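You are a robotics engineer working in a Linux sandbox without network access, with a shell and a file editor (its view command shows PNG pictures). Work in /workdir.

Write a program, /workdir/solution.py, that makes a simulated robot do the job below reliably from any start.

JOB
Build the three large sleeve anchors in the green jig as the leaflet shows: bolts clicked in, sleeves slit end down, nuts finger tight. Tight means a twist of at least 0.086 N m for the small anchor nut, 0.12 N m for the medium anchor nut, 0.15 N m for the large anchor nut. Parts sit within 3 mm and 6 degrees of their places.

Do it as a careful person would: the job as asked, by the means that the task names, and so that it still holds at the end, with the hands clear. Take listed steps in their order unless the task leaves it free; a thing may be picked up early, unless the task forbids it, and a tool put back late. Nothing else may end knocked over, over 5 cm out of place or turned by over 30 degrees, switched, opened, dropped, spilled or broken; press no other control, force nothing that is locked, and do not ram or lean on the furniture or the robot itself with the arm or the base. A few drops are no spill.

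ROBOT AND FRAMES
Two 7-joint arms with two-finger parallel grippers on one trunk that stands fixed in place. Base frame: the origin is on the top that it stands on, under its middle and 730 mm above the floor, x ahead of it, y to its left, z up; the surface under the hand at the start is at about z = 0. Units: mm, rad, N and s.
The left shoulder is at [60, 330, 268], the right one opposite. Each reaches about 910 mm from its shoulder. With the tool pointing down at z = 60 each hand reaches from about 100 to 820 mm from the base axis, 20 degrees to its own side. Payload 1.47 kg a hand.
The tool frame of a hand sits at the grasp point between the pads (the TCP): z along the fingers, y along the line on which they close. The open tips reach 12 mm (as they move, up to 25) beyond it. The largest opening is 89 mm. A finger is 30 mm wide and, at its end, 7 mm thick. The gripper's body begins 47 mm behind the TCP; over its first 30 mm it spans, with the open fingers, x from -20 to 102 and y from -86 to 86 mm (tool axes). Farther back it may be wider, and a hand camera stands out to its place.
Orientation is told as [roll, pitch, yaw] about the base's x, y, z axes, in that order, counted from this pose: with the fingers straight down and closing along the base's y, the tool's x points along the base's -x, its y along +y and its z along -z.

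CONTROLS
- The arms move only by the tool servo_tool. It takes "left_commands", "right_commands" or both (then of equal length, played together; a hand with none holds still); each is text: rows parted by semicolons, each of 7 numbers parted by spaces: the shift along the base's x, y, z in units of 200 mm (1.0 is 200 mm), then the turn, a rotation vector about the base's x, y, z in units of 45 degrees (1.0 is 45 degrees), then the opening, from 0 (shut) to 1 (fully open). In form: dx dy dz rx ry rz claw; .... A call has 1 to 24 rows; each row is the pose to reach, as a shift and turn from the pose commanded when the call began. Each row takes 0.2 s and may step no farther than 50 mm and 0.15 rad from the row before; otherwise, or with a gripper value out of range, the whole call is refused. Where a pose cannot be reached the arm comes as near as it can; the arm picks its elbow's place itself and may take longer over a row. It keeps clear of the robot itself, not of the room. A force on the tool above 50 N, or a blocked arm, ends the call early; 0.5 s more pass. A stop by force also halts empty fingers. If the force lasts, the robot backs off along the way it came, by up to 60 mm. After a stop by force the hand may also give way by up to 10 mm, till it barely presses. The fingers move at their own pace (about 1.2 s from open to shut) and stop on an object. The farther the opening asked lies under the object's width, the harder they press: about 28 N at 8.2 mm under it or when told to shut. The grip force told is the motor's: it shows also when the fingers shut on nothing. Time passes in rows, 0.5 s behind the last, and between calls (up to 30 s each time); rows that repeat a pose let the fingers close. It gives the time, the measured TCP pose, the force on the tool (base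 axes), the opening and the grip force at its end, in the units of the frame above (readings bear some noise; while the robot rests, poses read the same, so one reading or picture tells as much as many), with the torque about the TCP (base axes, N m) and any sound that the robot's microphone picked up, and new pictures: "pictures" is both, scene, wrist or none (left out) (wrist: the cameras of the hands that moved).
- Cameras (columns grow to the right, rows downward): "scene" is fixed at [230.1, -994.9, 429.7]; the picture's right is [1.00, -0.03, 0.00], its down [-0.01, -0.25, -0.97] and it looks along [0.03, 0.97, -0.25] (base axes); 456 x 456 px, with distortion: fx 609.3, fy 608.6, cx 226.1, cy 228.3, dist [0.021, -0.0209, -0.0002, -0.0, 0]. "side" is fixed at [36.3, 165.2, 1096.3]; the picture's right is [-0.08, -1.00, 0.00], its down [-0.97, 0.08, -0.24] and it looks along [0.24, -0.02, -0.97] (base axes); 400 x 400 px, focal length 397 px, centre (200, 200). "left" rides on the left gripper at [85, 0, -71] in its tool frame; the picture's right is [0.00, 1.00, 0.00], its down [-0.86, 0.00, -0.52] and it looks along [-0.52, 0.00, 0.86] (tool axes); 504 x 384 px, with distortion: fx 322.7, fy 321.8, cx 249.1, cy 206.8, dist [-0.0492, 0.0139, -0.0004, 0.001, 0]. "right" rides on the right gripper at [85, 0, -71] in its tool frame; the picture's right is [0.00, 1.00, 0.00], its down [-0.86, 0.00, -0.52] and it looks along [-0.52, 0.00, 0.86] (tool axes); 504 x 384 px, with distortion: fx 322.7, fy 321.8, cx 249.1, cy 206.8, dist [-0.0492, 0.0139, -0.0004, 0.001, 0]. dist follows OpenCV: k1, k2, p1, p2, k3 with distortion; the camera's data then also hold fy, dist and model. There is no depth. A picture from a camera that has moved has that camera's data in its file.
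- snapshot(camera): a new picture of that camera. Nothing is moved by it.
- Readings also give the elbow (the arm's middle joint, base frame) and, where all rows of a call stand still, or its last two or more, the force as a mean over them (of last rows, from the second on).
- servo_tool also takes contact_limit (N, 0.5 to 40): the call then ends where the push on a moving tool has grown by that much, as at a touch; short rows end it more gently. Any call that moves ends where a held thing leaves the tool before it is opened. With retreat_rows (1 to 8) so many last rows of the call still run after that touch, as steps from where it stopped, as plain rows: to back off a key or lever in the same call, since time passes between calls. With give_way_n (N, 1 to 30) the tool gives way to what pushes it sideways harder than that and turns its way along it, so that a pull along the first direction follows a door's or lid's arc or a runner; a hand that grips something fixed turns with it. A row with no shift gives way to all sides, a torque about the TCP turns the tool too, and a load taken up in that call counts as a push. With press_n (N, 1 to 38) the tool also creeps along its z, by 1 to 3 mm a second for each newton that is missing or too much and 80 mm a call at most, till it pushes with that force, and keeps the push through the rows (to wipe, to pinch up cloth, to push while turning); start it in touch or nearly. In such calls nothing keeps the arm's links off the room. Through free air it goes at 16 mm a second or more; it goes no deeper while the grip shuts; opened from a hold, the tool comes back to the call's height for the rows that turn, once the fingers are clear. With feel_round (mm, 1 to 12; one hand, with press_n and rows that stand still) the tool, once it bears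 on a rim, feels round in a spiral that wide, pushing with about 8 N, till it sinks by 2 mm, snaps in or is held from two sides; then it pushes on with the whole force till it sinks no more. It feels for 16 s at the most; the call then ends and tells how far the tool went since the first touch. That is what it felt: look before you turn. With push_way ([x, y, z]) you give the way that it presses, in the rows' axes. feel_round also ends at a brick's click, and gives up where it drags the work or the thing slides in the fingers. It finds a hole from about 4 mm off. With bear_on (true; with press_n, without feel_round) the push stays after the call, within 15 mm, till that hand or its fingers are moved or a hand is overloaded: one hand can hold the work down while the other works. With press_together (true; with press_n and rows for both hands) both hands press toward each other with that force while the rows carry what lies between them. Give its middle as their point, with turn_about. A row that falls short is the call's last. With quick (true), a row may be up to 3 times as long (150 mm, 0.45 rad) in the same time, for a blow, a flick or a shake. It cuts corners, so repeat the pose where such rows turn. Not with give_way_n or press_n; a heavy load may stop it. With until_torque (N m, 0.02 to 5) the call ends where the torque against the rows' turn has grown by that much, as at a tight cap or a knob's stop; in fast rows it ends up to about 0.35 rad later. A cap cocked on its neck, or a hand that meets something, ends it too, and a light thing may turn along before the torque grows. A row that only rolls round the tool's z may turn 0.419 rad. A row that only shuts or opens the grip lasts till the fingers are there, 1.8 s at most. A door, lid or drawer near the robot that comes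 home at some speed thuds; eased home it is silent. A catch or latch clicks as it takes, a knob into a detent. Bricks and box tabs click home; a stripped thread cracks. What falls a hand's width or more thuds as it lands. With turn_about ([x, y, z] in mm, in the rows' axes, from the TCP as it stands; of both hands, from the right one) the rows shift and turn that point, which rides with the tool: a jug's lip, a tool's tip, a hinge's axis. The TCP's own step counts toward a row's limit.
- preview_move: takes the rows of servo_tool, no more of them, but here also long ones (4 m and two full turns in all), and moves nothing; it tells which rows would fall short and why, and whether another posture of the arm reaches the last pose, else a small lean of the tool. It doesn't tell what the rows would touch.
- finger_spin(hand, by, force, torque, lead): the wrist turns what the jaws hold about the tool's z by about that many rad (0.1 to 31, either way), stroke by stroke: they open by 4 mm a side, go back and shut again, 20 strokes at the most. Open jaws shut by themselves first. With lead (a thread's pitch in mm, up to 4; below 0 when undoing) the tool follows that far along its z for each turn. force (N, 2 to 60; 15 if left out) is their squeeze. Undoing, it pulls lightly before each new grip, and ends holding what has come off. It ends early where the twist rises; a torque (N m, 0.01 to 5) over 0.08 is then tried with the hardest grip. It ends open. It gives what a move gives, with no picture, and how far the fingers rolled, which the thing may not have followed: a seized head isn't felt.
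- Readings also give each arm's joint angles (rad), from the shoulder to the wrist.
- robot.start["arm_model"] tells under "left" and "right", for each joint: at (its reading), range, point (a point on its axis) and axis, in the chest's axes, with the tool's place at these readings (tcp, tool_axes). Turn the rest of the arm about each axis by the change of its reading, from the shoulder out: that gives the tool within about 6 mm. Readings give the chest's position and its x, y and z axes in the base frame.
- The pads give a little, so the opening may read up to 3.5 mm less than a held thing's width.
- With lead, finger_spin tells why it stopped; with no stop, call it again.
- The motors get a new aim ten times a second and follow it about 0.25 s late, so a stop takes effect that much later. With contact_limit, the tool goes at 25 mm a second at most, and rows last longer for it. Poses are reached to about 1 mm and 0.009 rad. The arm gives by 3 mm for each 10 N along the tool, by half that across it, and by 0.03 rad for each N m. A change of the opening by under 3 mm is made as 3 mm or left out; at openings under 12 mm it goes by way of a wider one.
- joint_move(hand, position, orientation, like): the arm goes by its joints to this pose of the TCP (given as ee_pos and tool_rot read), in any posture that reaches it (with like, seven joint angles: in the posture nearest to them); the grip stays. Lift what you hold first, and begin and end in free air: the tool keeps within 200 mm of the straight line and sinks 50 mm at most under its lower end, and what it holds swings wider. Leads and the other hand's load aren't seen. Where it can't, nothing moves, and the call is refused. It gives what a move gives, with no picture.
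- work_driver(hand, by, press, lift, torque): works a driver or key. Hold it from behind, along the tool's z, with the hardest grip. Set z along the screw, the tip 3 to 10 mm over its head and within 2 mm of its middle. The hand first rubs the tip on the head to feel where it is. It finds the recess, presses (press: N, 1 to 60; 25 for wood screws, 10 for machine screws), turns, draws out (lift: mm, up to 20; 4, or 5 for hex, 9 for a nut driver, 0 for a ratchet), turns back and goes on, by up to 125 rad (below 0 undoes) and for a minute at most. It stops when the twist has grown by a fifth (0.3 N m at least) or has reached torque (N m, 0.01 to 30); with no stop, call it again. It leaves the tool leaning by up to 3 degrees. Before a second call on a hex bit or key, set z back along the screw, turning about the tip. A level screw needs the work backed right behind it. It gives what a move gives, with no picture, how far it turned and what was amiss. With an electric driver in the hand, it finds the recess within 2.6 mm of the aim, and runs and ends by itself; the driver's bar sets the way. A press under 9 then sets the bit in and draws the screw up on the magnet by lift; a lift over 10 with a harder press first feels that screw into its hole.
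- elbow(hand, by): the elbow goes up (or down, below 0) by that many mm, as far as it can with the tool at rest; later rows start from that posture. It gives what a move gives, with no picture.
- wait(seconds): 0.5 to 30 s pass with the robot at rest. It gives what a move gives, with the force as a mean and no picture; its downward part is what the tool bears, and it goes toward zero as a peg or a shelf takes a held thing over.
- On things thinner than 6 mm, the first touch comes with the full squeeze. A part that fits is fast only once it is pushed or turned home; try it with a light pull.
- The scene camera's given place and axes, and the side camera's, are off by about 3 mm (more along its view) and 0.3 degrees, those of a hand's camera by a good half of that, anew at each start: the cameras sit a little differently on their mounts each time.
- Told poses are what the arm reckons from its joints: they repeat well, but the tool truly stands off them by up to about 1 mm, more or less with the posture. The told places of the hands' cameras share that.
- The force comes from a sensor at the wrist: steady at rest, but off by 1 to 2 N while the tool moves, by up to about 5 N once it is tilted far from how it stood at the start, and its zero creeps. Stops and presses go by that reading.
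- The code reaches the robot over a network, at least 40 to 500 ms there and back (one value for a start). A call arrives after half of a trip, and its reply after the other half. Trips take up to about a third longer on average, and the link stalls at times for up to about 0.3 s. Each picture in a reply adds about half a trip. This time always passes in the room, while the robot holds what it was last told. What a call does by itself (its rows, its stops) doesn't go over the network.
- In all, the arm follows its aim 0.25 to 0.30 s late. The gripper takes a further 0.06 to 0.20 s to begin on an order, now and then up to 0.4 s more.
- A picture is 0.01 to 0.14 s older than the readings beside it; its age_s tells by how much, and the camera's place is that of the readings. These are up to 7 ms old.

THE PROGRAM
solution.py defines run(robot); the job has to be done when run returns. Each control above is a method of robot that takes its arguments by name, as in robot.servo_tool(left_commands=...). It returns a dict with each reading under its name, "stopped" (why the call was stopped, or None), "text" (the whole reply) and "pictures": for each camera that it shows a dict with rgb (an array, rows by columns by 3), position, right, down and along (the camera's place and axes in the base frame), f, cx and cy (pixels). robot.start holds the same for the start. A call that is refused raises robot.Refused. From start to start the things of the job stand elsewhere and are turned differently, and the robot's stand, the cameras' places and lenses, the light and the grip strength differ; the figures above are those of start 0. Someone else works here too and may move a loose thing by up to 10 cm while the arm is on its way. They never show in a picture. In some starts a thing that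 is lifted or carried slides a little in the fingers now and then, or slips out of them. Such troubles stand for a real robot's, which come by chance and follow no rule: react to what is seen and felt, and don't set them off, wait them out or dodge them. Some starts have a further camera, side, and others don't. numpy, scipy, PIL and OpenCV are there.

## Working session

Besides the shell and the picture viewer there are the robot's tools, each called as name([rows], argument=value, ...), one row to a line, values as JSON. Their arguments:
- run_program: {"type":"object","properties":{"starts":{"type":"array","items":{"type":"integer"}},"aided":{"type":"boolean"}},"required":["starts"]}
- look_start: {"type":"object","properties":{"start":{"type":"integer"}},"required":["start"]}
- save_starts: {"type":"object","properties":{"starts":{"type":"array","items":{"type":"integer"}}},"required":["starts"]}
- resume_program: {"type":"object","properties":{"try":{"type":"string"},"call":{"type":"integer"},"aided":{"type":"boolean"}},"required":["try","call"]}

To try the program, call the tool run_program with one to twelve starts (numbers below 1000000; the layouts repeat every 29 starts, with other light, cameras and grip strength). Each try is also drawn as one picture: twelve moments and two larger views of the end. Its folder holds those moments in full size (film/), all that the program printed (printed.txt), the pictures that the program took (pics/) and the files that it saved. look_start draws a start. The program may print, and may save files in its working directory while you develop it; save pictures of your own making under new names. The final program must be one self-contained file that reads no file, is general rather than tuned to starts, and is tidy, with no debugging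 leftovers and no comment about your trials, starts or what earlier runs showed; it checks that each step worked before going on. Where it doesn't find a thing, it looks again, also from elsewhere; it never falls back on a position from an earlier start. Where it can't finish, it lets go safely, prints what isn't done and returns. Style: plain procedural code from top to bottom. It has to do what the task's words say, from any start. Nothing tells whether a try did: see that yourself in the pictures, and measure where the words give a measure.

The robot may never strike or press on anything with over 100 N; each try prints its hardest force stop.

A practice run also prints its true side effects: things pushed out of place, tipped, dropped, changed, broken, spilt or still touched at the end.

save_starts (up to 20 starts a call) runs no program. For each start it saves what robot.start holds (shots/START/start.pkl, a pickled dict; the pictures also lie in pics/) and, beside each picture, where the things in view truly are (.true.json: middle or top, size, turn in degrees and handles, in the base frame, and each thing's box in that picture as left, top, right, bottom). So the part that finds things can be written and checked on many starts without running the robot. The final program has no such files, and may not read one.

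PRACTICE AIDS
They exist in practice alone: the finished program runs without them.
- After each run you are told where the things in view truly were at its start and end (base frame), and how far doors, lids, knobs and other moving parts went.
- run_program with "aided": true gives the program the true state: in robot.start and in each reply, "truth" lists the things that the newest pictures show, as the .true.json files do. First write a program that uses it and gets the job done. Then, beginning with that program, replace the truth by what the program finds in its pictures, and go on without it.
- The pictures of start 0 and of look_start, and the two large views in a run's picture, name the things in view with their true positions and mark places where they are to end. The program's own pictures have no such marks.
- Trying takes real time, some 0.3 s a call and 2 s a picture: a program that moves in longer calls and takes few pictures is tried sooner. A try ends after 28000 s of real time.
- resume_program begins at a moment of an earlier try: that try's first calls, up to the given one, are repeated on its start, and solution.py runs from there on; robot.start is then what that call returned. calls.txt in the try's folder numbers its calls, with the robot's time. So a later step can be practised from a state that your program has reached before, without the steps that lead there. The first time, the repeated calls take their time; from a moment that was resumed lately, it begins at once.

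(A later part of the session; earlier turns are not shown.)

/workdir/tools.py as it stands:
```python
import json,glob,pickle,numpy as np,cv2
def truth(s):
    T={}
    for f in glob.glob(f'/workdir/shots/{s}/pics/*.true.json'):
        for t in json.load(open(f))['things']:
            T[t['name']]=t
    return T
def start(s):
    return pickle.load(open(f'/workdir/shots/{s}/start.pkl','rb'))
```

```bash
cd /workdir; python3 -c "
from tools import *
import os
ims=[]
for s in range(29):
    d=start(s)
    if 'side' in d['pictures']:
        im=d['pictures']['side']['rgb'].copy(); cv2.putText(im,str(s),(5,25),0,0.8,(255,255,0),2); ims.append(im)
print(len(ims))
while len(ims)%4: ims.append(np.zeros_like(ims[0]))
rows=[np.hstack(ims[i:i+4]) for i in range(0,len(ims),4)]
os.makedirs('v',exist_ok=True)
for j in range(0,len(rows),3): cv2.imwrite(f'v/side{j}.png',np.vstack(rows[j:j+3])[:,:,::-1])
"; ls v
```

```text
29
side0.png
side3.png
side6.png
```

```bash
cd /workdir; sed -n '250,$p' truth_all.txt | grep -v -E "washer  |small cone|medium cone"
```

```text
   medium anchor nut        [496.0, 92.0, 6.0] 94.0 tilt 0 [0.0, 13.0]  
   small anchor nut         [349.0, 267.0, 5.0] -56.0 tilt 0 [0.0, 10.0]  
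   large slit sleeve        [424.0, 595.0, 41.0] 101.0 tilt 0 [0.0, 82.0]  
   medium slit sleeve       [88.0, 526.0, 10.0] -77.0 tilt 90 [-4.0, 24.0]  
   small slit sleeve        [346.0, 565.0, 29.0] -18.0 tilt 0 [0.0, 58.0]  
START 16 ['scene', 'right', 'left', 'side'] [420.2, 484.1, 262.2] [462.4, 16.0, 282.6] [-0.0, -0.1, 268.2] [ 369. -540.  468.]
   bolt and sleeve board    [173.0, 546.0, 15.0] -97.0 tilt 0 [0.0, 29.0]  
   nut and washer board     [330.0, 22.0, 11.0] -87.0 tilt 0 [0.0, 22.0]  
   large cone bolt          [208.0, 542.0, 69.0] -97.0 tilt 0 [9.0, 129.0]  
   sleeve anchor leaflet    [570.0, 440.0, 133.0] -92.0 tilt 0 [0.0, 265.0]  
   large anchor nut         [86.0, 98.0, 8.0] -83.0 tilt 0 [0.0, 16.0]  
   medium anchor nut        [467.0, 187.0, 6.0] -162.0 tilt 0 [0.0, 13.0]  
   small anchor nut         [349.0, 260.0, 5.0] -32.0 tilt 0 [0.0, 10.0]  
   large slit sleeve        [428.0, 598.0, 41.0] -161.0 tilt 0 [0.0, 82.0]  
   medium slit sleeve       [203.0, 264.0, 35.0] -75.0 tilt 0 [0.0, 70.0]  
   small slit sleeve        [294.0, 496.0, 29.0] 152.0 tilt 0 [0.0, 58.0]  
START 17 ['scene', 'right', 'left', 'side'] [68.1, 730.4, 247.3] [462.1, 24.9, 312.1] [-0.0, -0.1, 268.0] [ 450. -566.  512.]
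   bolt and sleeve board    [214.0, 528.0, 15.0] -62.0 tilt 0 [0.0, 29.0]  
   nut and washer board     [310.0, -60.0, 11.0] -90.0 tilt 0 [0.0, 22.0]  
   large cone bolt          [245.0, 544.0, 69.0] -62.0 tilt 0 [9.0, 129.0]  
   sleeve anchor leaflet    [595.0, 249.0, 133.0] -99.0 tilt 0 [0.0, 265.0]  
   large anchor nut         [114.0, -86.0, 8.0] -153.0 tilt 0 [0.0, 16.0]  
   medium anchor nut        [526.0, -63.0, 6.0] 85.0 tilt 0 [0.0, 13.0]  
   small anchor nut         [365.0, 185.0, 5.0] 53.0 tilt 0 [0.0, 10.0]  
   large slit sleeve        [352.0, 526.0, 41.0] -70.0 tilt 0 [0.0, 82.0]  
   medium slit sleeve       [186.0, 671.0, 10.0] -152.0 tilt 90 [-3.0, 22.0]  
   small slit sleeve        [407.0, 514.0, 29.0] 176.0 tilt 0 [0.0, 58.0]  
START 18 ['scene', 'right', 'left', 'side'] [364.1, 143.3, 333.1] [440.1, -143.5, 251.3] [-0.0, 0.0, 268.0] [ 539. -882.  335.]
   bolt and sleeve board    [216.0, 337.0, 15.0] -108.0 tilt 0 [0.0, 29.0]  
   nut and washer board     [310.0, -260.0, 11.0] -90.0 tilt 0 [0.0, 22.0]  
   large cone bolt          [249.0, 326.0, 69.0] -108.0 tilt 0 [9.0, 129.0]  
   sleeve anchor leaflet    [564.0, 76.0, 133.0] -84.0 tilt 0 [0.0, 265.0]  
   large anchor nut         [179.0, -176.0, 8.0] -54.0 tilt 0 [0.0, 16.0]  
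   medium anchor nut        [283.0, -427.0, 6.0] -152.0 tilt 0 [0.0, 13.0]  
   small anchor nut         [373.0, -104.0, 5.0] 71.0 tilt 0 [0.0, 10.0]  
   large slit sleeve        [369.0, 330.0, 41.0] -112.0 tilt 0 [0.0, 82.0]  
   medium slit sleeve       [395.0, 26.0, 35.0] -33.0 tilt 0 [0.0, 70.0]  
   small slit sleeve        [270.0, 461.0, 8.0] -19.0 tilt 90 [-3.0, 19.0]  
START 19 ['scene', 'right', 'left', 'side'] [428.3, 268.1, 256.5] [497.9, -88.6, 256.9] [0.1, 0.0, 268.0] [ 120. -782.  499.]
   bolt and sleeve board    [327.0, 327.0, 15.0] -94.0 tilt 0 [0.0, 29.0]  
   nut and washer board     [244.0, -293.0, 11.0] -79.0 tilt 0 [0.0, 22.0]  
   large cone bolt          [362.0, 324.0, 69.0] -94.0 tilt 0 [9.0, 129.0]  
   sleeve anchor leaflet    [597.0, -6.0, 133.0] -85.0 tilt 0 [0.0, 265.0]  
   large anchor nut         [390.0, -210.0, 8.0] 20.0 tilt 0 [0.0, 16.0]  
   medium anchor nut        [376.0, -1.0, 6.0] -150.0 tilt 0 [0.0, 13.0]  
   small anchor nut         [437.0, 3.0, 5.0] -156.0 tilt 0 [0.0, 10.0]  
   large slit sleeve        [144.0, -1.0, 41.0] 109.0 tilt 0 [0.0, 82.0]  
   medium slit sleeve       [378.0, 131.0, 35.0] 136.0 tilt 0 [0.0, 70.0]  
   small slit sleeve        [217.0, 259.0, 8.0] -93.0 tilt 90 [-2.0, 18.0]  
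START 20 ['scene', 'right', 'left', 'side'] [444.0, 129.7, 276.8] [411.4, -212.0, 255.3] [-0.1, 0.1, 267.9] [ 408. -767.  539.]
   bolt and sleeve board    [289.0, 314.0, 15.0] -95.0 tilt 0 [0.0, 29.0]  
   nut and washer board     [242.0, -300.0, 11.0] -79.0 tilt 0 [0.0, 22.0]  
   large cone bolt          [323.0, 311.0, 69.0] -95.0 tilt 0 [9.0, 129.0]  
   sleeve anchor leaflet    [571.0, 48.0, 133.0] -98.0 tilt 0 [0.0, 265.0]  
   large anchor nut         [99.0, 8.0, 8.0] -146.0 tilt 0 [0.0, 16.0]  
   medium anchor nut        [148.0, -223.0, 12.0] 46.0 tilt 28 [-2.0, 26.0]  
   small anchor nut         [419.0, -28.0, 5.0] 16.0 tilt 0 [0.0, 10.0]  
   large slit sleeve        [196.0, 50.0, 41.0] 78.0 tilt 0 [0.0, 82.0]  
   medium slit sleeve       [225.0, 299.0, 44.0] 134.0 tilt 0 [9.0, 79.0]  
   small slit sleeve        [406.0, 128.0, 29.0] -156.0 tilt 0 [0.0, 58.0]  
START 21 ['scene', 'right', 'left', 'side'] [364.2, 142.9, 334.2] [377.1, -267.7, 354.7] [-0.2, 0.1, 268.1] [-96.  -4. 789.]
   bolt and sleeve board    [310.0, 250.0, 15.0] -90.0 tilt 0 [0.0, 29.0]  
   nut and washer board     [194.0, -292.0, 11.0] -89.0 tilt 0 [0.0, 22.0]  
   large cone bolt          [345.0, 250.0, 69.0] -90.0 tilt 0 [9.0, 129.0]  
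   sleeve anchor leaflet    [537.0, -74.0, 133.0] -95.0 tilt 0 [0.0, 265.0]  
   large anchor nut         [380.0, 14.0, 8.0] -141.0 tilt 0 [0.0, 16.0]  
   medium anchor nut        [478.0, -329.0, 6.0] 163.0 tilt 0 [0.0, 13.0]  
   small anchor nut         [170.0, -85.0, 5.0] 137.0 tilt 0 [0.0, 10.0]  
   large slit sleeve        [242.0, 191.0, 50.0] 167.0 tilt 0 [9.0, 91.0]  
   medium slit sleeve       [519.0, 310.0, 35.0] 176.0 tilt 0 [0.0, 70.0]  
   small slit sleeve        [162.0, 200.0, 29.0] -100.0 tilt 0 [0.0, 58.0]  
START 22 ['scene', 'right', 'left', 'side'] [411.2, 491.3, 315.3] [462.4, 16.3, 280.7] [-0.0, -0.1, 268.2] [ 309. -791.  423.]
   bolt and sleeve board    [292.0, 454.0, 15.0] -92.0 tilt 0 [0.0, 29.0]  
   nut and washer board     [262.0, -110.0, 11.0] -90.0 tilt 0 [0.0, 22.0]  
   large cone bolt          [327.0, 453.0, 69.0] -92.0 tilt 0 [9.0, 129.0]  
   sleeve anchor leaflet    [527.0, 245.0, 133.0] -77.0 tilt 0 [0.0, 265.0]  
   large anchor nut         [76.0, -199.0, 8.0] 29.0 tilt 0 [0.0, 16.0]  
   medium anchor nut        [196.0, -265.0, 6.0] -17.0 tilt 0 [0.0, 13.0]  
   small anchor nut         [353.0, 177.0, 5.0] -25.0 tilt 0 [0.0, 10.0]  
   large slit sleeve        [158.0, 178.0, 41.0] -5.0 tilt 0 [0.0, 82.0]  
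   medium slit sleeve       [328.0, 102.0, 35.0] -145.0 tilt 0 [0.0, 70.0]  
   small slit sleeve        [49.0, 544.0, 29.0] 97.0 tilt 0 [0.0, 58.0]  
START 23 ['scene', 'right', 'left', 'side'] [376.4, 108.1, 317.6] [422.9, -190.2, 293.4] [-0.0, 0.1, 268.0] [-95.   7. 790.]
   bolt and sleeve board    [315.0, 337.0, 15.0] -67.0 tilt 0 [0.0, 29.0]  
   nut and washer board     [327.0, -273.0, 11.0] -92.0 tilt 0 [0.0, 22.0]  
   large cone bolt          [347.0, 350.0, 69.0] -67.0 tilt 0 [9.0, 129.0]  
   sleeve anchor leaflet    [589.0, -3.0, 133.0] -87.0 tilt 0 [0.0, 265.0]  
   large anchor nut         [126.0, -169.0, 8.0] 8.0 tilt 0 [0.0, 16.0]  
   medium anchor nut        [258.0, -344.0, 15.0] 141.0 tilt 0 [9.0, 22.0]  
   small anchor nut         [117.0, -224.0, 5.0] -3.0 tilt 0 [0.0, 10.0]  
   large slit sleeve        [200.0, 189.0, 41.0] -141.0 tilt 0 [0.0, 82.0]  
   medium slit sleeve       [160.0, 247.0, 35.0] -84.0 tilt 0 [0.0, 70.0]  
   small slit sleeve        [360.0, 112.0, 29.0] 42.0 tilt 0 [0.0, 58.0]  
START 24 ['scene', 'right', 'left', 'side'] [461.3, -27.6, 341.3] [347.6, -305.7, 332.5] [0.0, 0.2, 268.0] [ 390. -954.  534.]
   bolt and sleeve board    [221.0, 159.0, 15.0] -55.0 tilt 0 [0.0, 29.0]  
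   nut and washer board     [310.0, -360.0, 11.0] -90.0 tilt 0 [0.0, 22.0]  
   large cone bolt          [250.0, 179.0, 69.0] -55.0 tilt 0 [9.0, 129.0]  
   sleeve anchor leaflet    [554.0, -28.0, 133.0] -97.0 tilt 0 [0.0, 265.0]  
   large anchor nut         [374.0, -189.0, 8.0] 35.0 tilt 0 [0.0, 16.0]  
   medium anchor nut        [180.0, -529.0, 6.0] -36.0 tilt 0 [0.0, 13.0]  
   small anchor nut         [278.0, -437.0, 14.0] 57.0 tilt 0 [9.0, 19.0]  
   large slit sleeve        [112.0, -36.0, 41.0] 129.0 tilt 0 [0.0, 82.0]  
   medium slit sleeve       [388.0, 18.0, 35.0] -35.0 tilt 0 [0.0, 70.0]  
   small slit sleeve        [387.0, 200.0, 29.0] 121.0 tilt 0 [0.0, 58.0]  
START 25 ['scene', 'right', 'left', 'side'] [401.2, 231.6, 300.6] [453.2, -91.6, 259.9] [0.0, -0.2, 268.0] [ 268. -862.  346.]
   bolt and sleeve board    [283.0, 371.0, 15.0] -85.0 tilt 0 [0.0, 29.0]  
   nut and washer board     [290.0, -196.0, 11.0] -89.0 tilt 0 [0.0, 22.0]  
   large cone bolt          [317.0, 375.0, 69.0] -85.0 tilt 0 [9.0, 129.0]  
   sleeve anchor leaflet    [533.0, 7.0, 133.0] -92.0 tilt 0 [0.0, 265.0]  
   large anchor nut         [182.0, -375.0, 8.0] 27.0 tilt 0 [0.0, 16.0]  
   medium anchor nut        [166.0, -100.0, 6.0] 42.0 tilt 0 [0.0, 13.0]  
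   small anchor nut         [357.0, -18.0, 5.0] 60.0 tilt 0 [0.0, 10.0]  
   large slit sleeve        [66.0, 212.0, 41.0] -33.0 tilt 0 [0.0, 82.0]  
   medium slit sleeve       [133.0, 46.0, 35.0] -48.0 tilt 0 [0.0, 70.0]  
   small slit sleeve        [306.0, 122.0, 29.0] -175.0 tilt 0 [0.0, 58.0]  
START 26 ['scene', 'right', 'left', 'side'] [377.7, 102.9, 354.6] [470.5, -399.0, 270.0] [-0.0, -0.0, 267.9] [  588. -1254.   406.]
   bolt and sleeve board    [310.0, 200.0, 15.0] -90.0 tilt 0 [0.0, 29.0]  
   nut and washer board     [275.0, -408.0, 11.0] -91.0 tilt 0 [0.0, 22.0]  
   large cone bolt          [345.0, 200.0, 69.0] -90.0 tilt 0 [9.0, 129.0]  
   sleeve anchor leaflet    [557.0, 31.0, 133.0] -86.0 tilt 0 [0.0, 265.0]  
   large anchor nut         [407.0, -123.0, 8.0] 139.0 tilt 0 [0.0, 16.0]  
   medium anchor nut        [105.0, -230.0, 6.0] 179.0 tilt 0 [0.0, 13.0]  
   small anchor nut         [465.0, -339.0, 5.0] -150.0 tilt 0 [0.0, 10.0]  
   large slit sleeve        [413.0, 196.0, 41.0] 10.0 tilt 0 [0.0, 82.0]  
   medium slit sleeve       [302.0, 214.0, 44.0] -153.0 tilt 0 [9.0, 79.0]  
   small slit sleeve        [163.0, 253.0, 29.0] 138.0 tilt 0 [0.0, 58.0]  
START 27 ['scene', 'right', 'left', 'side'] [374.1, 515.4, 275.2] [390.4, 35.1, 354.8] [0.1, -0.2, 268.1] [ 626. -363.  517.]
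   bolt and sleeve board    [338.0, 630.0, 15.0] -85.0 tilt 0 [0.0, 29.0]  
   nut and washer board     [193.0, 46.0, 11.0] -79.0 tilt 0 [0.0, 22.0]  
   large cone bolt          [373.0, 633.0, 69.0] -85.0 tilt 0 [9.0, 129.0]  
   sleeve anchor leaflet    [576.0, 396.0, 133.0] -80.0 tilt 0 [0.0, 265.0]  
   large anchor nut         [151.0, 157.0, 13.0] 33.0 tilt 20 [-2.0, 28.0]  
   medium anchor nut        [224.0, 354.0, 6.0] 160.0 tilt 0 [0.0, 13.0]  
   small anchor nut         [403.0, 282.0, 5.0] -175.0 tilt 0 [0.0, 10.0]  
   large slit sleeve        [402.0, 496.0, 41.0] -30.0 tilt 0 [0.0, 82.0]  
   medium slit sleeve       [358.0, 293.0, 35.0] 150.0 tilt 0 [0.0, 70.0]  
   small slit sleeve        [100.0, 671.0, 29.0] -33.0 tilt 0 [0.0, 58.0]  
START 28 ['scene', 'right', 'left', 'side'] [442.1, 136.9, 266.3] [373.3, -272.9, 354.3] [-0.1, 0.0, 268.1] [ 374. -870.  448.]
   bolt and sleeve board    [304.0, 293.0, 15.0] -80.0 tilt 0 [0.0, 29.0]  
   nut and washer board     [255.0, -339.0, 11.0] -89.0 tilt 0 [0.0, 22.0]  
   large cone bolt          [338.0, 299.0, 69.0] -80.0 tilt 0 [9.0, 129.0]  
   sleeve anchor leaflet    [517.0, -59.0, 133.0] -94.0 tilt 0 [0.0, 265.0]  
   large anchor nut         [172.0, -336.0, 13.0] -66.0 tilt 20 [-2.0, 28.0]  
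   medium anchor nut        [442.0, -351.0, 6.0] -17.0 tilt 0 [0.0, 13.0]  
   small anchor nut         [367.0, 27.0, 5.0] 121.0 tilt 0 [0.0, 10.0]  
   large slit sleeve        [61.0, 168.0, 41.0] 112.0 tilt 0 [0.0, 82.0]  
   medium slit sleeve       [197.0, -15.0, 35.0] -54.0 tilt 0 [0.0, 70.0]  
   small slit sleeve        [243.0, 99.0, 29.0] 59.0 tilt 0 [0.0, 58.0]  
```

View /workdir/v/side0.png

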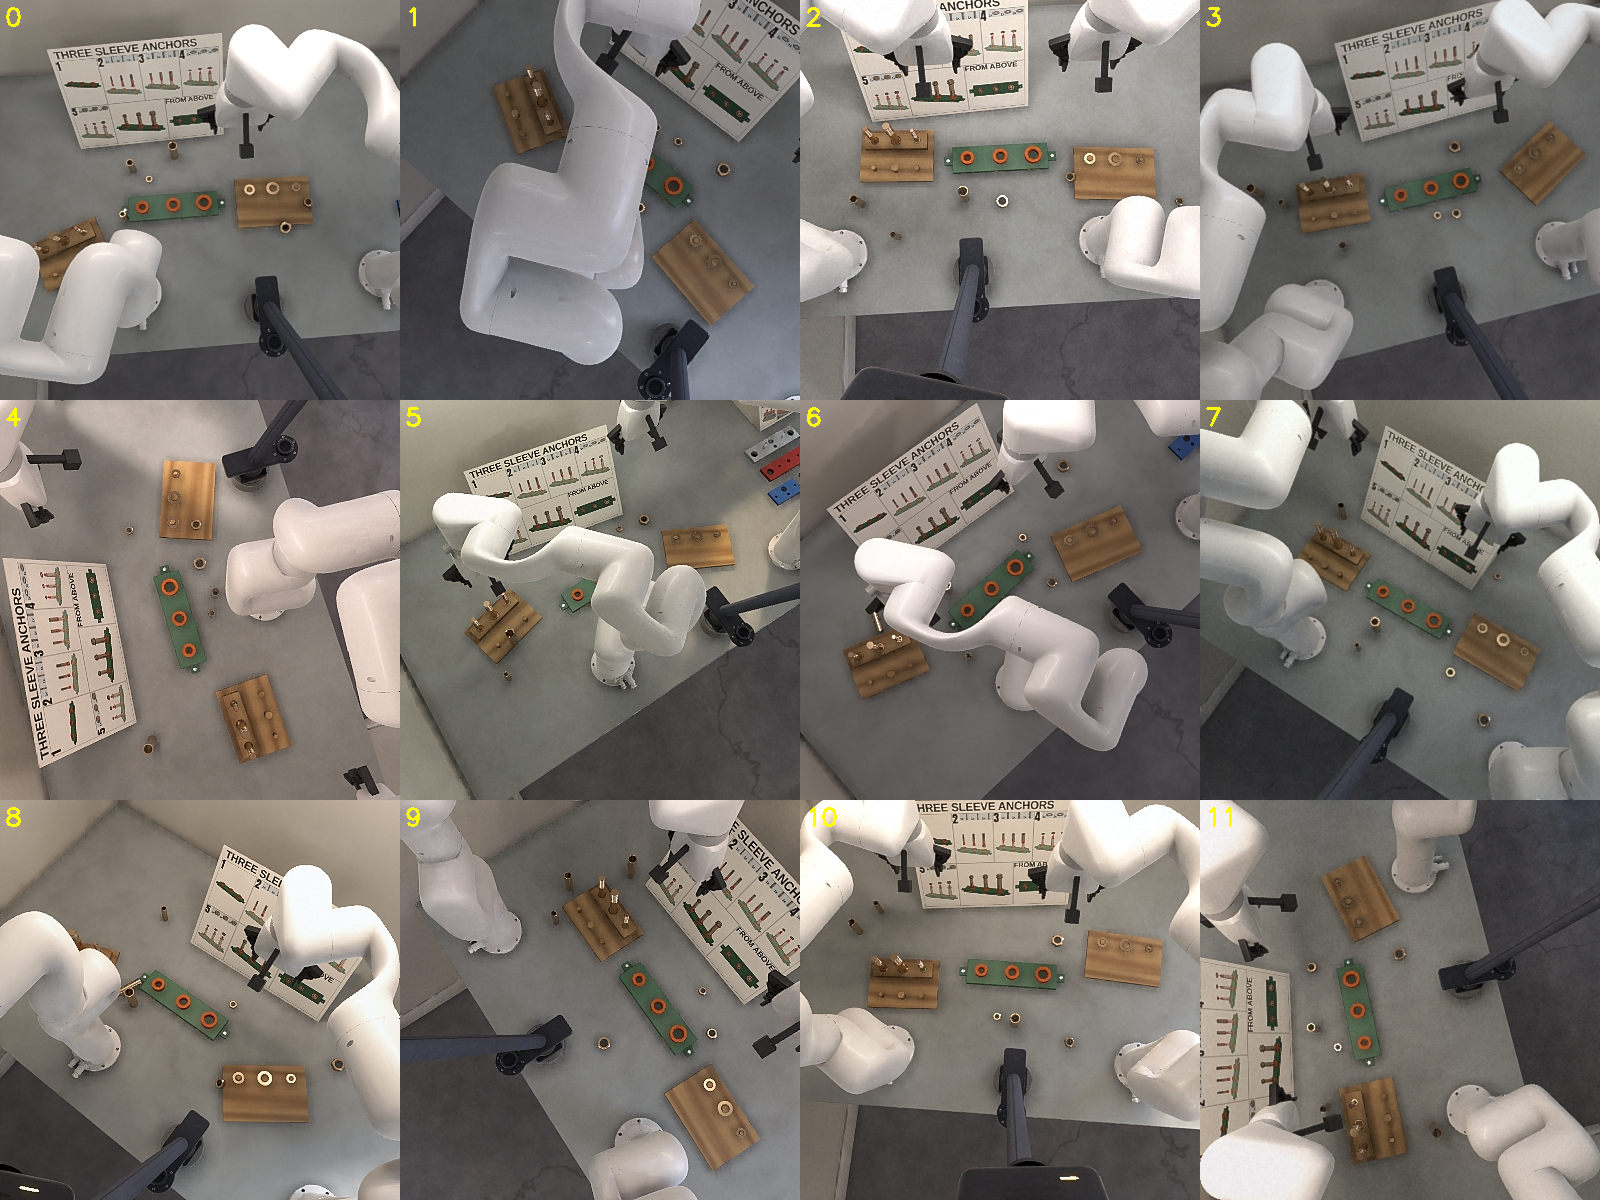

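View /workdir/v/side3.png

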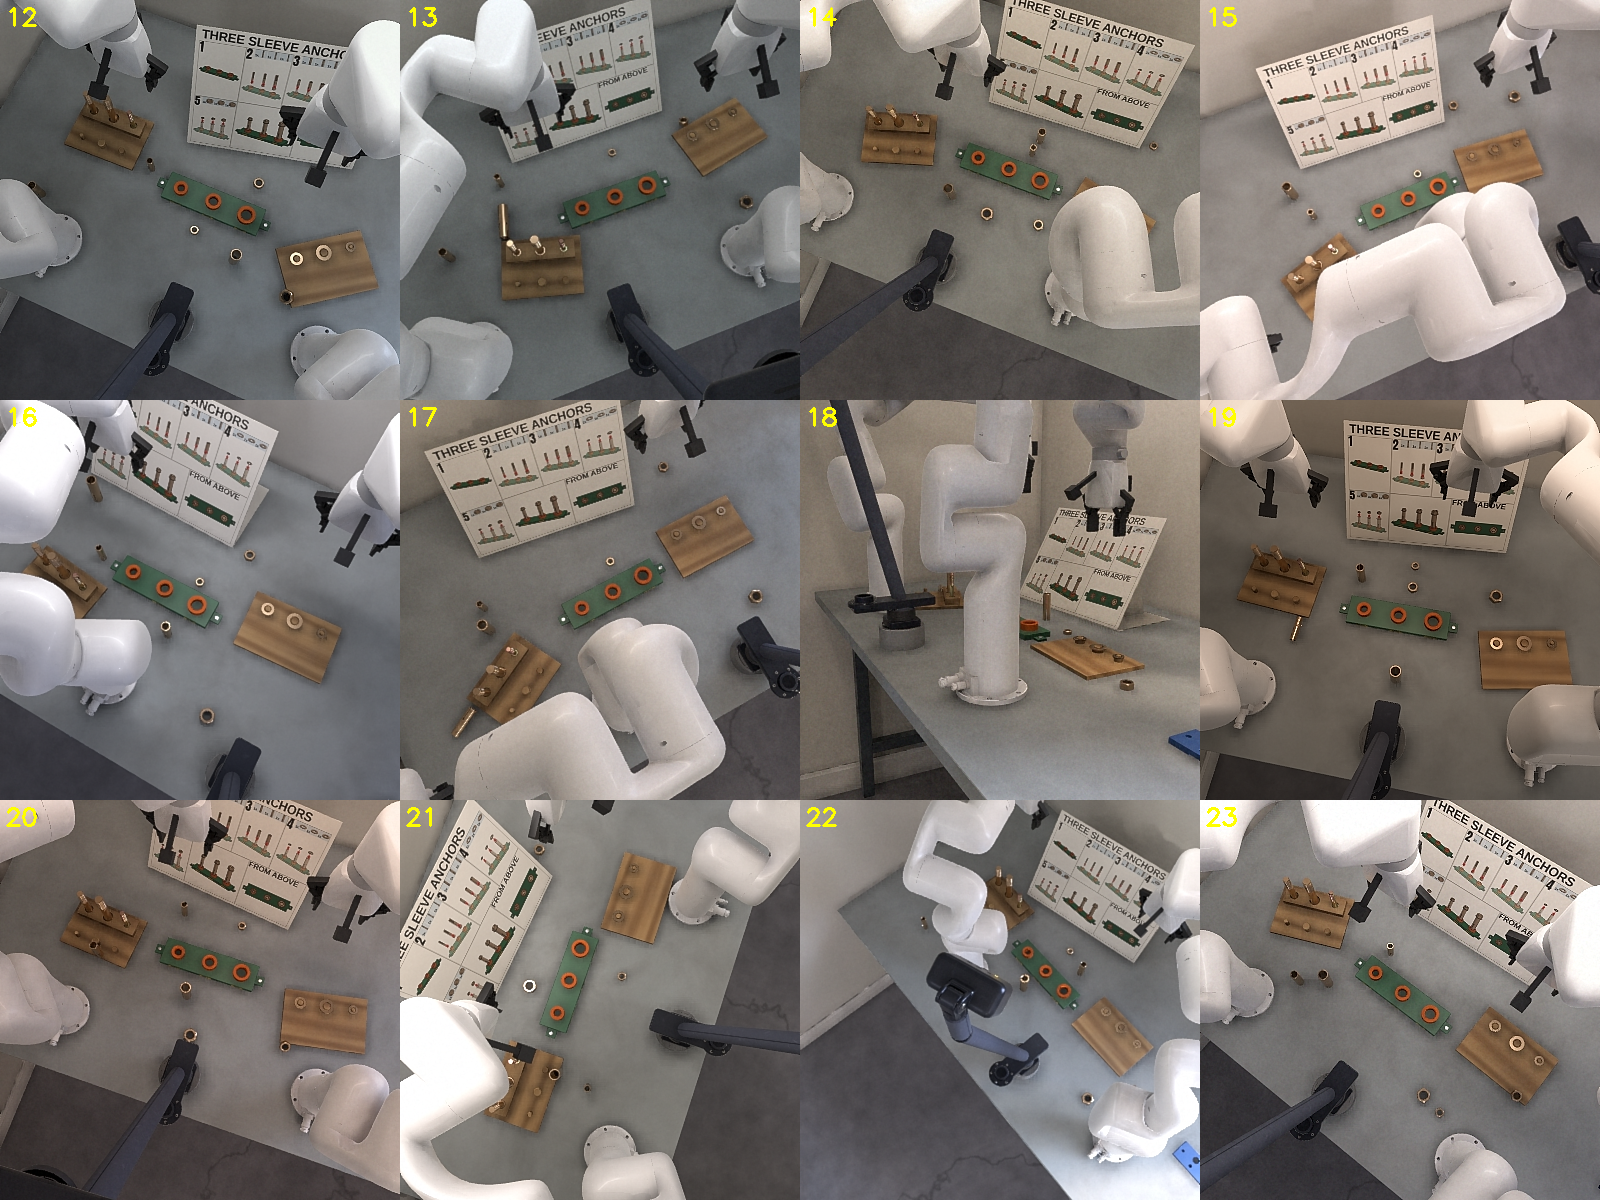

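```bash
cd /workdir; python3 -c "
from tools import *
ims=[]
for s in range(29):
    d=start(s)
    im=d['pictures']['scene']['rgb'].copy(); cv2.putText(im,str(s),(5,25),0,0.8,(255,255,0),2); ims.append(im)
cv2.imwrite('v/scene0.png',np.vstack([np.hstack(ims[i:i+4]) for i in (0,4,8)])[:,:,::-1])
"
```

```text
(no output)
```

View /workdir/v/scene0.png

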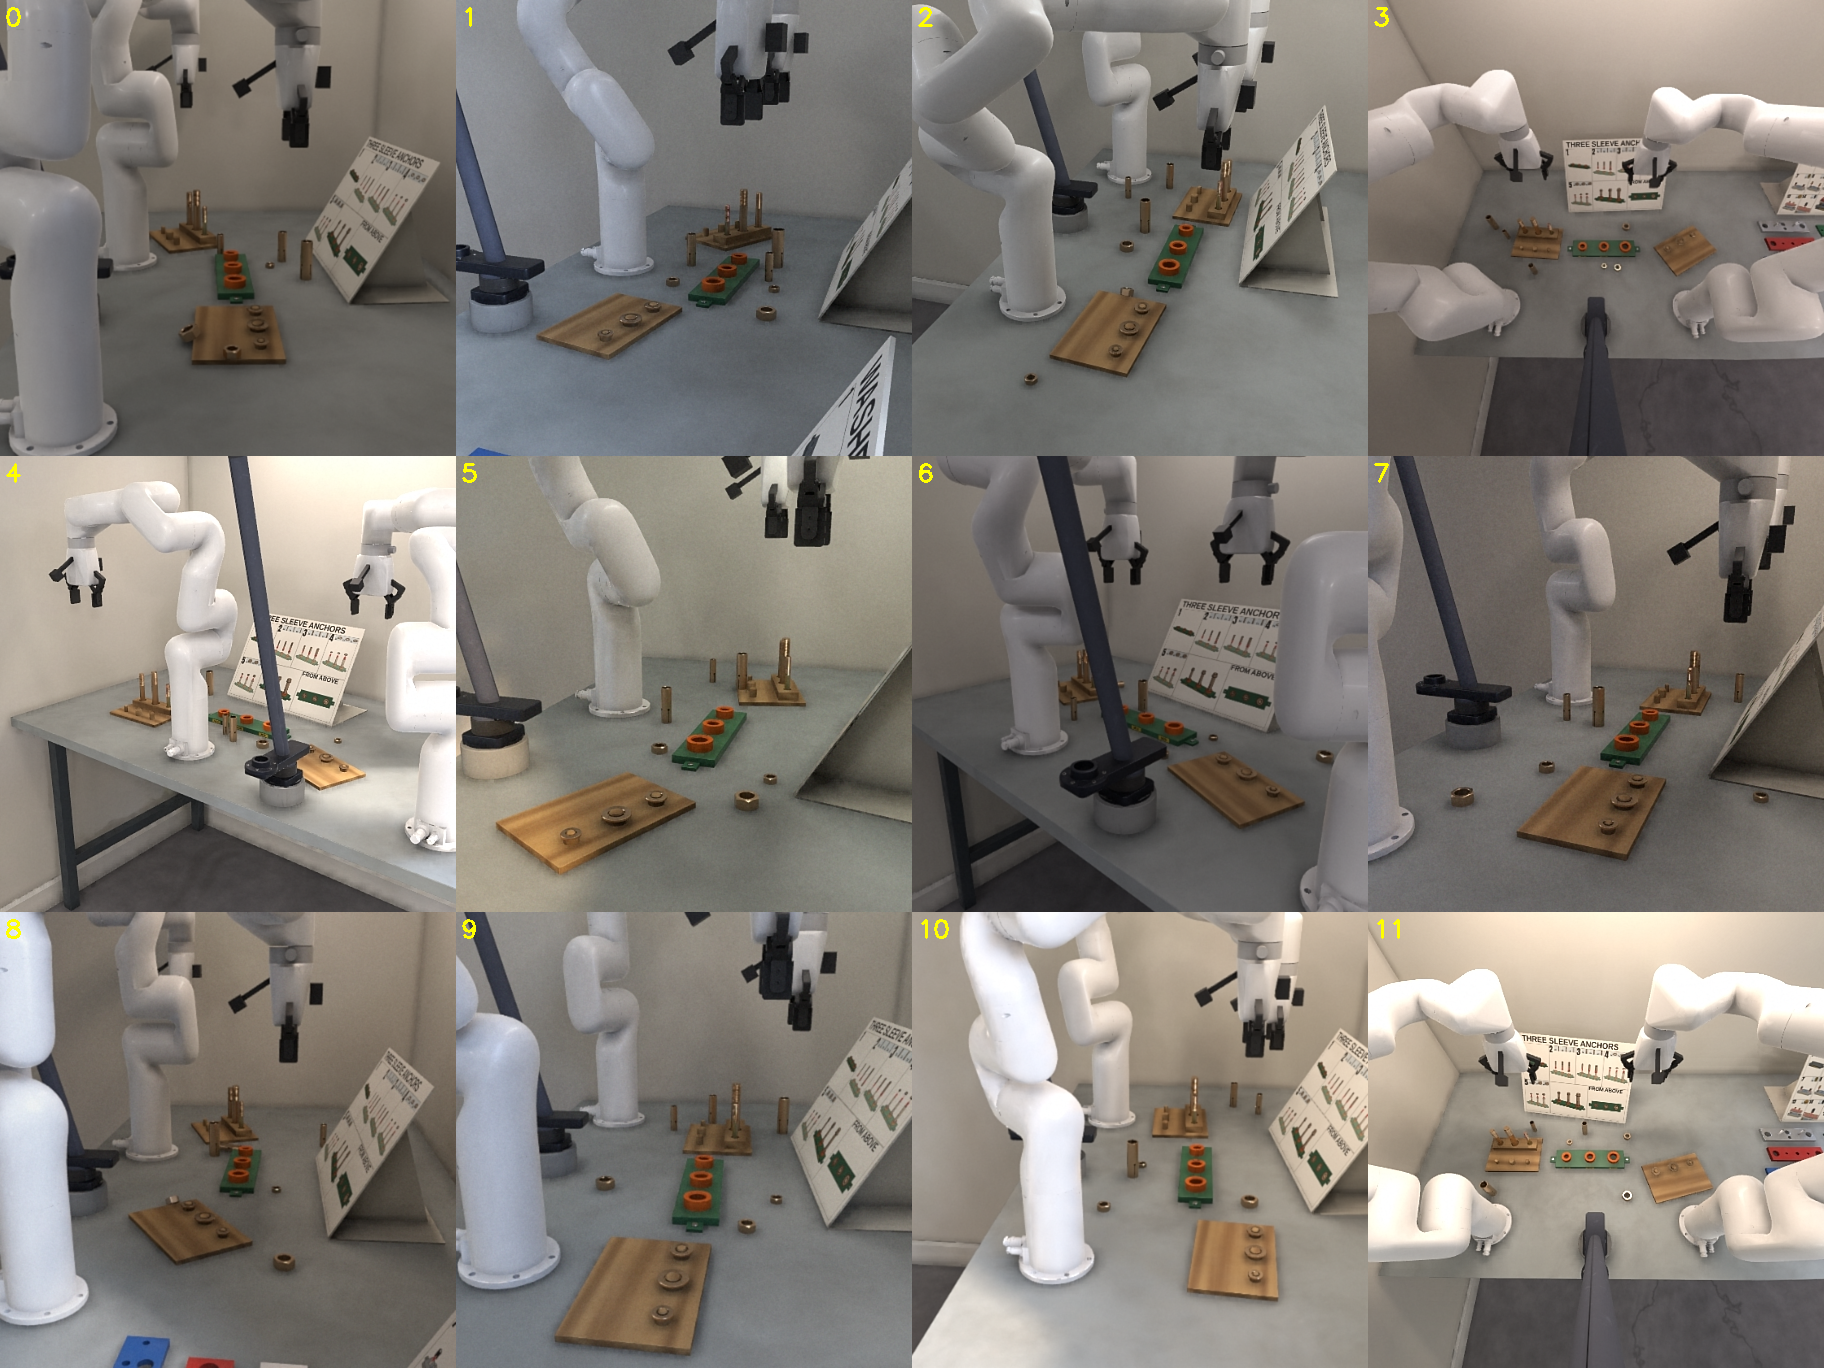

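```bash
cd /workdir; cat > lib0.py <<'EOF'
import numpy as np, cv2, pickle, time
from scipy.spatial.transform import Rotation as Rot
R0=np.diag([-1.,1.,-1.])
S={}
def rpy2R(r): return Rot.from_euler('xyz',r).as_matrix()@R0
def R2rpy(R): return Rot.from_matrix(R@R0.T).as_euler('xyz')
def init(robot):
    S['robot']=robot; S['r']=robot.start; S['n']=0
    for h in('left','right'):
        S[h]=dict(p=np.array(robot.start[h+'_ee_pos']),R=rpy2R(robot.start[h+'_tool_rot']),g=min(1,robot.start[h+'_grip_width']/89))
def pose(h):
    r=S['r']; return np.array(r[h+'_ee_pos']),rpy2R(r[h+'_tool_rot'])
def rows(h,rr,**kw):
    txt=';'.join(' '.join('%.5f'%v for v in list(np.array(d)/200)+list(np.array(w)/(np.pi/4))+[g]) for d,w,g in rr)
    r=S['robot'].servo_tool(**{h+'_commands':txt},**kw); S['r']=r
    return r
def move(h,p=None,R=None,g=None,step=45,astep=0.14,hold=0,**kw):
    c=S[h]
    p=c['p'] if p is None else np.array(p,float); R=c['R'] if R is None else R; g=c['g'] if g is None else g
    while True:
        d=p-c['p']; w=Rot.from_matrix(R@c['R'].T).as_rotvec()
        n=max(1,int(np.ceil(max(np.linalg.norm(d)/step,np.linalg.norm(w)/astep))))
        m=min(n,24-hold)
        r=rows(h,[(d*i/n,w*i/n,g) for i in list(range(1,m+1))+[m]*hold],**kw)
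        c['p']=c['p']+d*m/n; c['R']=Rot.from_rotvec(w*m/n).as_matrix()@c['R']; c['g']=g
        if r['stopped']:
            print('STOP',r['stopped']); c['p'],c['R']=pose(h); return r
        if m==n: return r
def snap(h,name):
    r=S['robot'].snapshot(camera=h)
    p=r['pictures'][h]
    pickle.dump((p,{k:v for k,v in S['r'].items() if k!='pictures'}),open(name+'.pkl','wb'))
    cv2.imwrite(name+'.png',p['rgb'][:,:,::-1])
    return p
def say(r,h):
    print({k.replace(h+'_',''):v for k,v in r.items() if (k.startswith(h) and 'joint' not in k and 'elbow' not in k) or k in('t','stopped','sound')})
def cam_at(c,R): return np.array(c,float)-R@np.array([85,0,-71.])
EOF
cat > ex.py <<'EOF'
def run(robot):
    init(robot)
    print([k for k in dir(robot) if not k.startswith('_')])
    print(robot.start['truth'])
    r=move('right',[300,-200,330]); print(r['text']); print(r.keys())
    h='left'
    move(h,[300,300,330])
    # leaflet centre 550,186,133 yaw -95
    R=rpy2R([0,-0.3,np.radians(-5)])
    for i,(y,z) in enumerate([(290,370),(190,370),(90,370),(290,260),(190,260),(90,260)]):
        c=np.array([400 if z>300 else 330,y,z]); 
        r=move(h,cam_at(c,R),R); say(r,h)
        snap(h,'leaf%d'%i)
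    print(robot.snapshot(camera='left')['text'])
EOF
cat lib0.py ex.py > solution.py
```

```text
(no output)
```

run_program(starts=[7], aided=true)

```text
start 7: the program ran to its end; ended at 20 s after 15 calls; force stops 0; side effects: none; picture: runs/004_start7/film.png
truly, at the start (base frame, mm): small slit sleeve middle [114.0, 177.0, 29.0], turned 155.0 degrees; small anchor washer middle [345.0, -226.0, 19.0], turned -90.0 degrees; medium slit sleeve middle [449.0, 453.0, 35.0], turned -8.0 degrees; medium anchor washer middle [345.0, -94.0, 19.0], turned -90.0 degrees; large slit sleeve middle [190.0, 166.0, 41.0], turned 73.0 degrees; large anchor washer middle [345.0, -160.0, 19.0], turned -90.0 degrees; small cone bolt middle [345.0, 345.0, 54.0], turned -90.0 degrees; small anchor nut middle [516.0, -61.0, 5.0], turned -102.0 degrees; medium cone bolt middle [345.0, 455.0, 62.0], turned -90.0 degrees; medium anchor nut middle [189.0, -76.0, 6.0], turned -166.0 degrees; large cone bolt middle [345.0, 400.0, 69.0], turned -90.0 degrees; large anchor nut middle [125.0, -212.0, 8.0], turned -80.0 degrees; sleeve anchor leaflet middle [550.0, 186.0, 133.0], turned -95.0 degrees; nut and washer board middle [310.0, -160.0, 11.0], turned -90.0 degrees; bolt and sleeve board middle [310.0, 400.0, 15.0], turned -90.0 degrees
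truly, at the end (base frame, mm): small slit sleeve middle [114.0, 177.0, 29.0], turned 155.0 degrees; small anchor washer middle [345.0, -226.0, 19.0], turned -90.0 degrees; medium slit sleeve middle [449.0, 453.0, 35.0], turned -8.0 degrees; medium anchor washer middle [345.0, -94.0, 19.0], turned -90.0 degrees; large slit sleeve middle [190.0, 166.0, 41.0], turned 73.0 degrees; large anchor washer middle [345.0, -160.0, 19.0], turned -90.0 degrees; small cone bolt middle [345.0, 345.0, 54.0], turned -90.0 degrees; small anchor nut middle [516.0, -61.0, 5.0], turned -102.0 degrees; medium cone bolt middle [345.0, 455.0, 62.0], turned -90.0 degrees; medium anchor nut middle [189.0, -76.0, 6.0], turned -166.0 degrees; large cone bolt middle [345.0, 400.0, 69.0], turned -90.0 degrees; large anchor nut middle [125.0, -212.0, 8.0], turned -80.0 degrees; sleeve anchor leaflet middle [550.0, 186.0, 133.0], turned -95.0 degrees; nut and washer board middle [310.0, -160.0, 11.0], turned -90.0 degrees; bolt and sleeve board middle [310.0, 400.0, 15.0], turned -90.0 degrees
3.0
left_ee_pos: [479.4, 430.9, 326.1]
left_tool_rot: [0.0, 0.0, 0.0]
left_contact_force: [-0.2, 0.1, -0.1]
left_wrist_torque: [-0.02, -0.03, 0.0]
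left_grip_width: 88.8
left_gripper_force: 0.0
left_joint angles: [-1.159, -0.25, 0.815, 1.932, 0.185, 1.388, 2.747]
left_elbow: [79.8, 280.0, 560.8]
right_ee_pos: [300.8, -199.3, 330.5]
right_tool_rot: [0.0, 0.0, 0.0]
right_contact_force: [-0.4, -0.1, -0.1]
right_wrist_torque: [0.02, -0.05, -0.02]
right_grip_width: 88.8
right_gripper_force: 0.0
right_joint angles: [0.476, -0.703, 0.014, 2.347, 0.009, 1.497, -2.655]
right_elbow: [-72.9, -397.9, 526.0]
right joints allow a turn about the tool's z of: [5.061, -2.094]
chest position: [-0.0, 0.2, 267.9]
chest axes: [[1.0, 0.0, 0.0], [0.0, 1.0, 0.0], [0.0, 0.0, 1.0]]
dict_keys(['stopped', 'text', 't', 'left_ee_pos', 'left_tool_rot', 'left_contact_force', 'left_wrist_torque', 'left_grip_width', 'left_gripper_force', 'left_joint angles', 'left_elbow', 'right_ee_pos', 'right_tool_rot', 'right_contact_force', 'right_wrist_torque', 'right_grip_width', 'right_gripper_force', 'right_joint angles', 'right_elbow', "right joints allow a turn about the tool's z of", 'chest position', 'chest axes', 'truth', 'pictures'])
{'stopped': None, 't': 6.9, 'ee_pos': [501.1, 281.0, 327.4], 'tool_rot': [0.003, -0.297, -0.086], 'contact_force': [-0.3, -0.4, -0.9], 'wrist_torque': [0.04, -0.08, 0.01], 'grip_width': 88.8, 'gripper_force': 0.1}
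{'stopped': None, 't': 9.1, 'ee_pos': [501.7, 180.5, 327.2], 'tool_rot': [0.007, -0.3, -0.085], 'contact_force': [-0.1, 0.1, -0.7], 'wrist_torque': [-0.01, -0.03, -0.02], 'grip_width': 88.8, 'gripper_force': 0.1}
{'stopped': None, 't': 11.3, 'ee_pos': [502.3, 80.9, 326.9], 'tool_rot': [0.007, -0.3, -0.083], 'contact_force': [-0.1, -0.2, -1.0], 'wrist_torque': [0.02, -0.04, 0.01], 'grip_width': 88.8, 'gripper_force': 0.0}
{'stopped': None, 't': 14.0, 'ee_pos': [430.9, 281.6, 217.1], 'tool_rot': [0.0, -0.302, -0.087], 'contact_force': [-0.5, 0.2, -0.7], 'wrist_torque': [-0.03, -0.08, -0.02], 'grip_width': 88.8, 'gripper_force': 0.0}
{'stopped': None, 't': 16.2, 'ee_pos': [431.8, 180.6, 216.6], 'tool_rot': [0.006, -0.302, -0.086], 'contact_force': [-0.2, -0.2, -0.6], 'wrist_torque': [0.02, -0.05, 0.0], 'grip_width': 88.8, 'gripper_force': 0.0}
{'stopped': None, 't': 18.3, 'ee_pos': [432.2, 80.8, 217.0], 'tool_rot': [0.006, -0.302, -0.086], 'contact_force': [0.0, -0.1, -0.7], 'wrist_torque': [0.0, -0.03, 0.0], 'grip_width': 88.8, 'gripper_force': 0.0}
taken
```

```bash
cd /workdir; ls -R runs/004_start7 | head -60; head -c 1200 runs/004_start7/printed.txt; cat runs/004_start7/calls.txt; cd runs/004_start7; python3 -c "
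import cv2,numpy as np,glob
fs=sorted(glob.glob('**/leaf*.png',recursive=True)); print(fs)
ims=[cv2.resize(cv2.imread(f)[::-1,::-1],None,fx=1.3,fy=1.3,interpolation=cv2.INTER_CUBIC) for f in fs]
cv2.imwrite('/workdir/v/a.png',np.vstack([np.hstack(ims[:3]),np.hstack(ims[3:6])]))
"
```

```text
runs/004_start7:
calls.txt
film
film.png
leaf0.pkl
leaf0.png
leaf1.pkl
leaf1.png
leaf2.pkl
leaf2.png
leaf3.pkl
leaf3.png
leaf4.pkl
leaf4.png
leaf5.pkl
leaf5.png
pics
printed.txt
solution.py

runs/004_start7/film:
00_0s.png
01_0s.png
02_7s.png
03_7s.png
04_7s.png
05_14s.png
06_14s.png
07_19s.png
08_19s.png
09_19s.png
10_20s.png
11_20s.png

runs/004_start7/pics:
000_left.json
000_left.png
000_right.json
000_right.png
000_scene.json
000_scene.png
000_side.json
000_side.png
005_left.json
005_left.png
007_left.json
007_left.png
009_left.json
009_left.png
012_left.json
012_left.png
014_left.json
014_left.png
016_left.json
016_left.png
017_left.json
017_left.png
['Refused', 'start']
[{'name': 'small slit sleeve', 'centre': [114.0, 177.0, 29.0], 'size': [16.0, 16.0, 58.0], 'yaw': 155.0, 'tilt': 0, 'foot_top_z': [0.0, 58.0]}, {'name': 'small anchor washer', 'centre': [345.0, -226.0, 19.0], 'size': [24.0, 24.0, 3.0], 'yaw': -90.0, 'tilt': 0, 'foot_top_z': [17.0, 20.0]}, {'name': 'medium slit sleeve', 'centre': [449.0, 453.0, 35.0], 'size': [20.0, 20.0, 70.0], 'yaw': -8.0, 'tilt': 0, 'foot_top_z': [0.0, 70.0]}, {'name': 'medium anchor washer', 'centre': [345.0, -94.0, 19.0], 'size': [30.0, 30.0, 3.0], 'yaw': -90.0, 'tilt': 0, 'foot_top_z': [17.0, 20.0]}, {'name': 'large slit sleeve', 'centre': [190.0, 166.0, 41.0], 'size': [25.0, 25.0, 82.0], 'yaw': 73.0, 'tilt': 0, 'foot_top_z': [0.0, 82.0]}, {'name': 'large anchor washer', 'centre': [345.0, -160.0, 19.0], 'size': [37.0, 37.0, 3.0], 'yaw': -90.0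, 'tilt': 0, 'foot_top_z': [17.0, 20.0]}, {'name': 'small cone bolt', 'centre': [345.0, 345.0, 54.0], 'size': [17.0, 17.0, 90.0], 'yaw': -90.0, 'tilt': 0, 'foot_top_z': [9.0, 99.0]}, {'name': 'small anchor nut', 'centre': [516.0, -61.0, 5.0], 'size': [19.0, 22.0, 10.0], 'yaw': -102.0, 'tilt': 0, 'foot_top_z': [0.0, 10.0]}, {'name': 'medium cone bolt', 1 3.0 s servo_tool
2 5.0 s servo_tool
3 6.9 s servo_tool
4 7.3 s snapshot
5 9.1 s servo_tool
6 9.5 s snapshot
7 11.3 s servo_tool
8 11.7 s snapshot
9 14.0 s servo_tool
10 14.4 s snapshot
11 16.2 s servo_tool
12 16.6 s snapshot
13 18.3 s servo_tool
14 18.7 s snapshot
15 19.3 s snapshot
['leaf0.png', 'leaf1.png', 'leaf2.png', 'leaf3.png', 'leaf4.png', 'leaf5.png']
```

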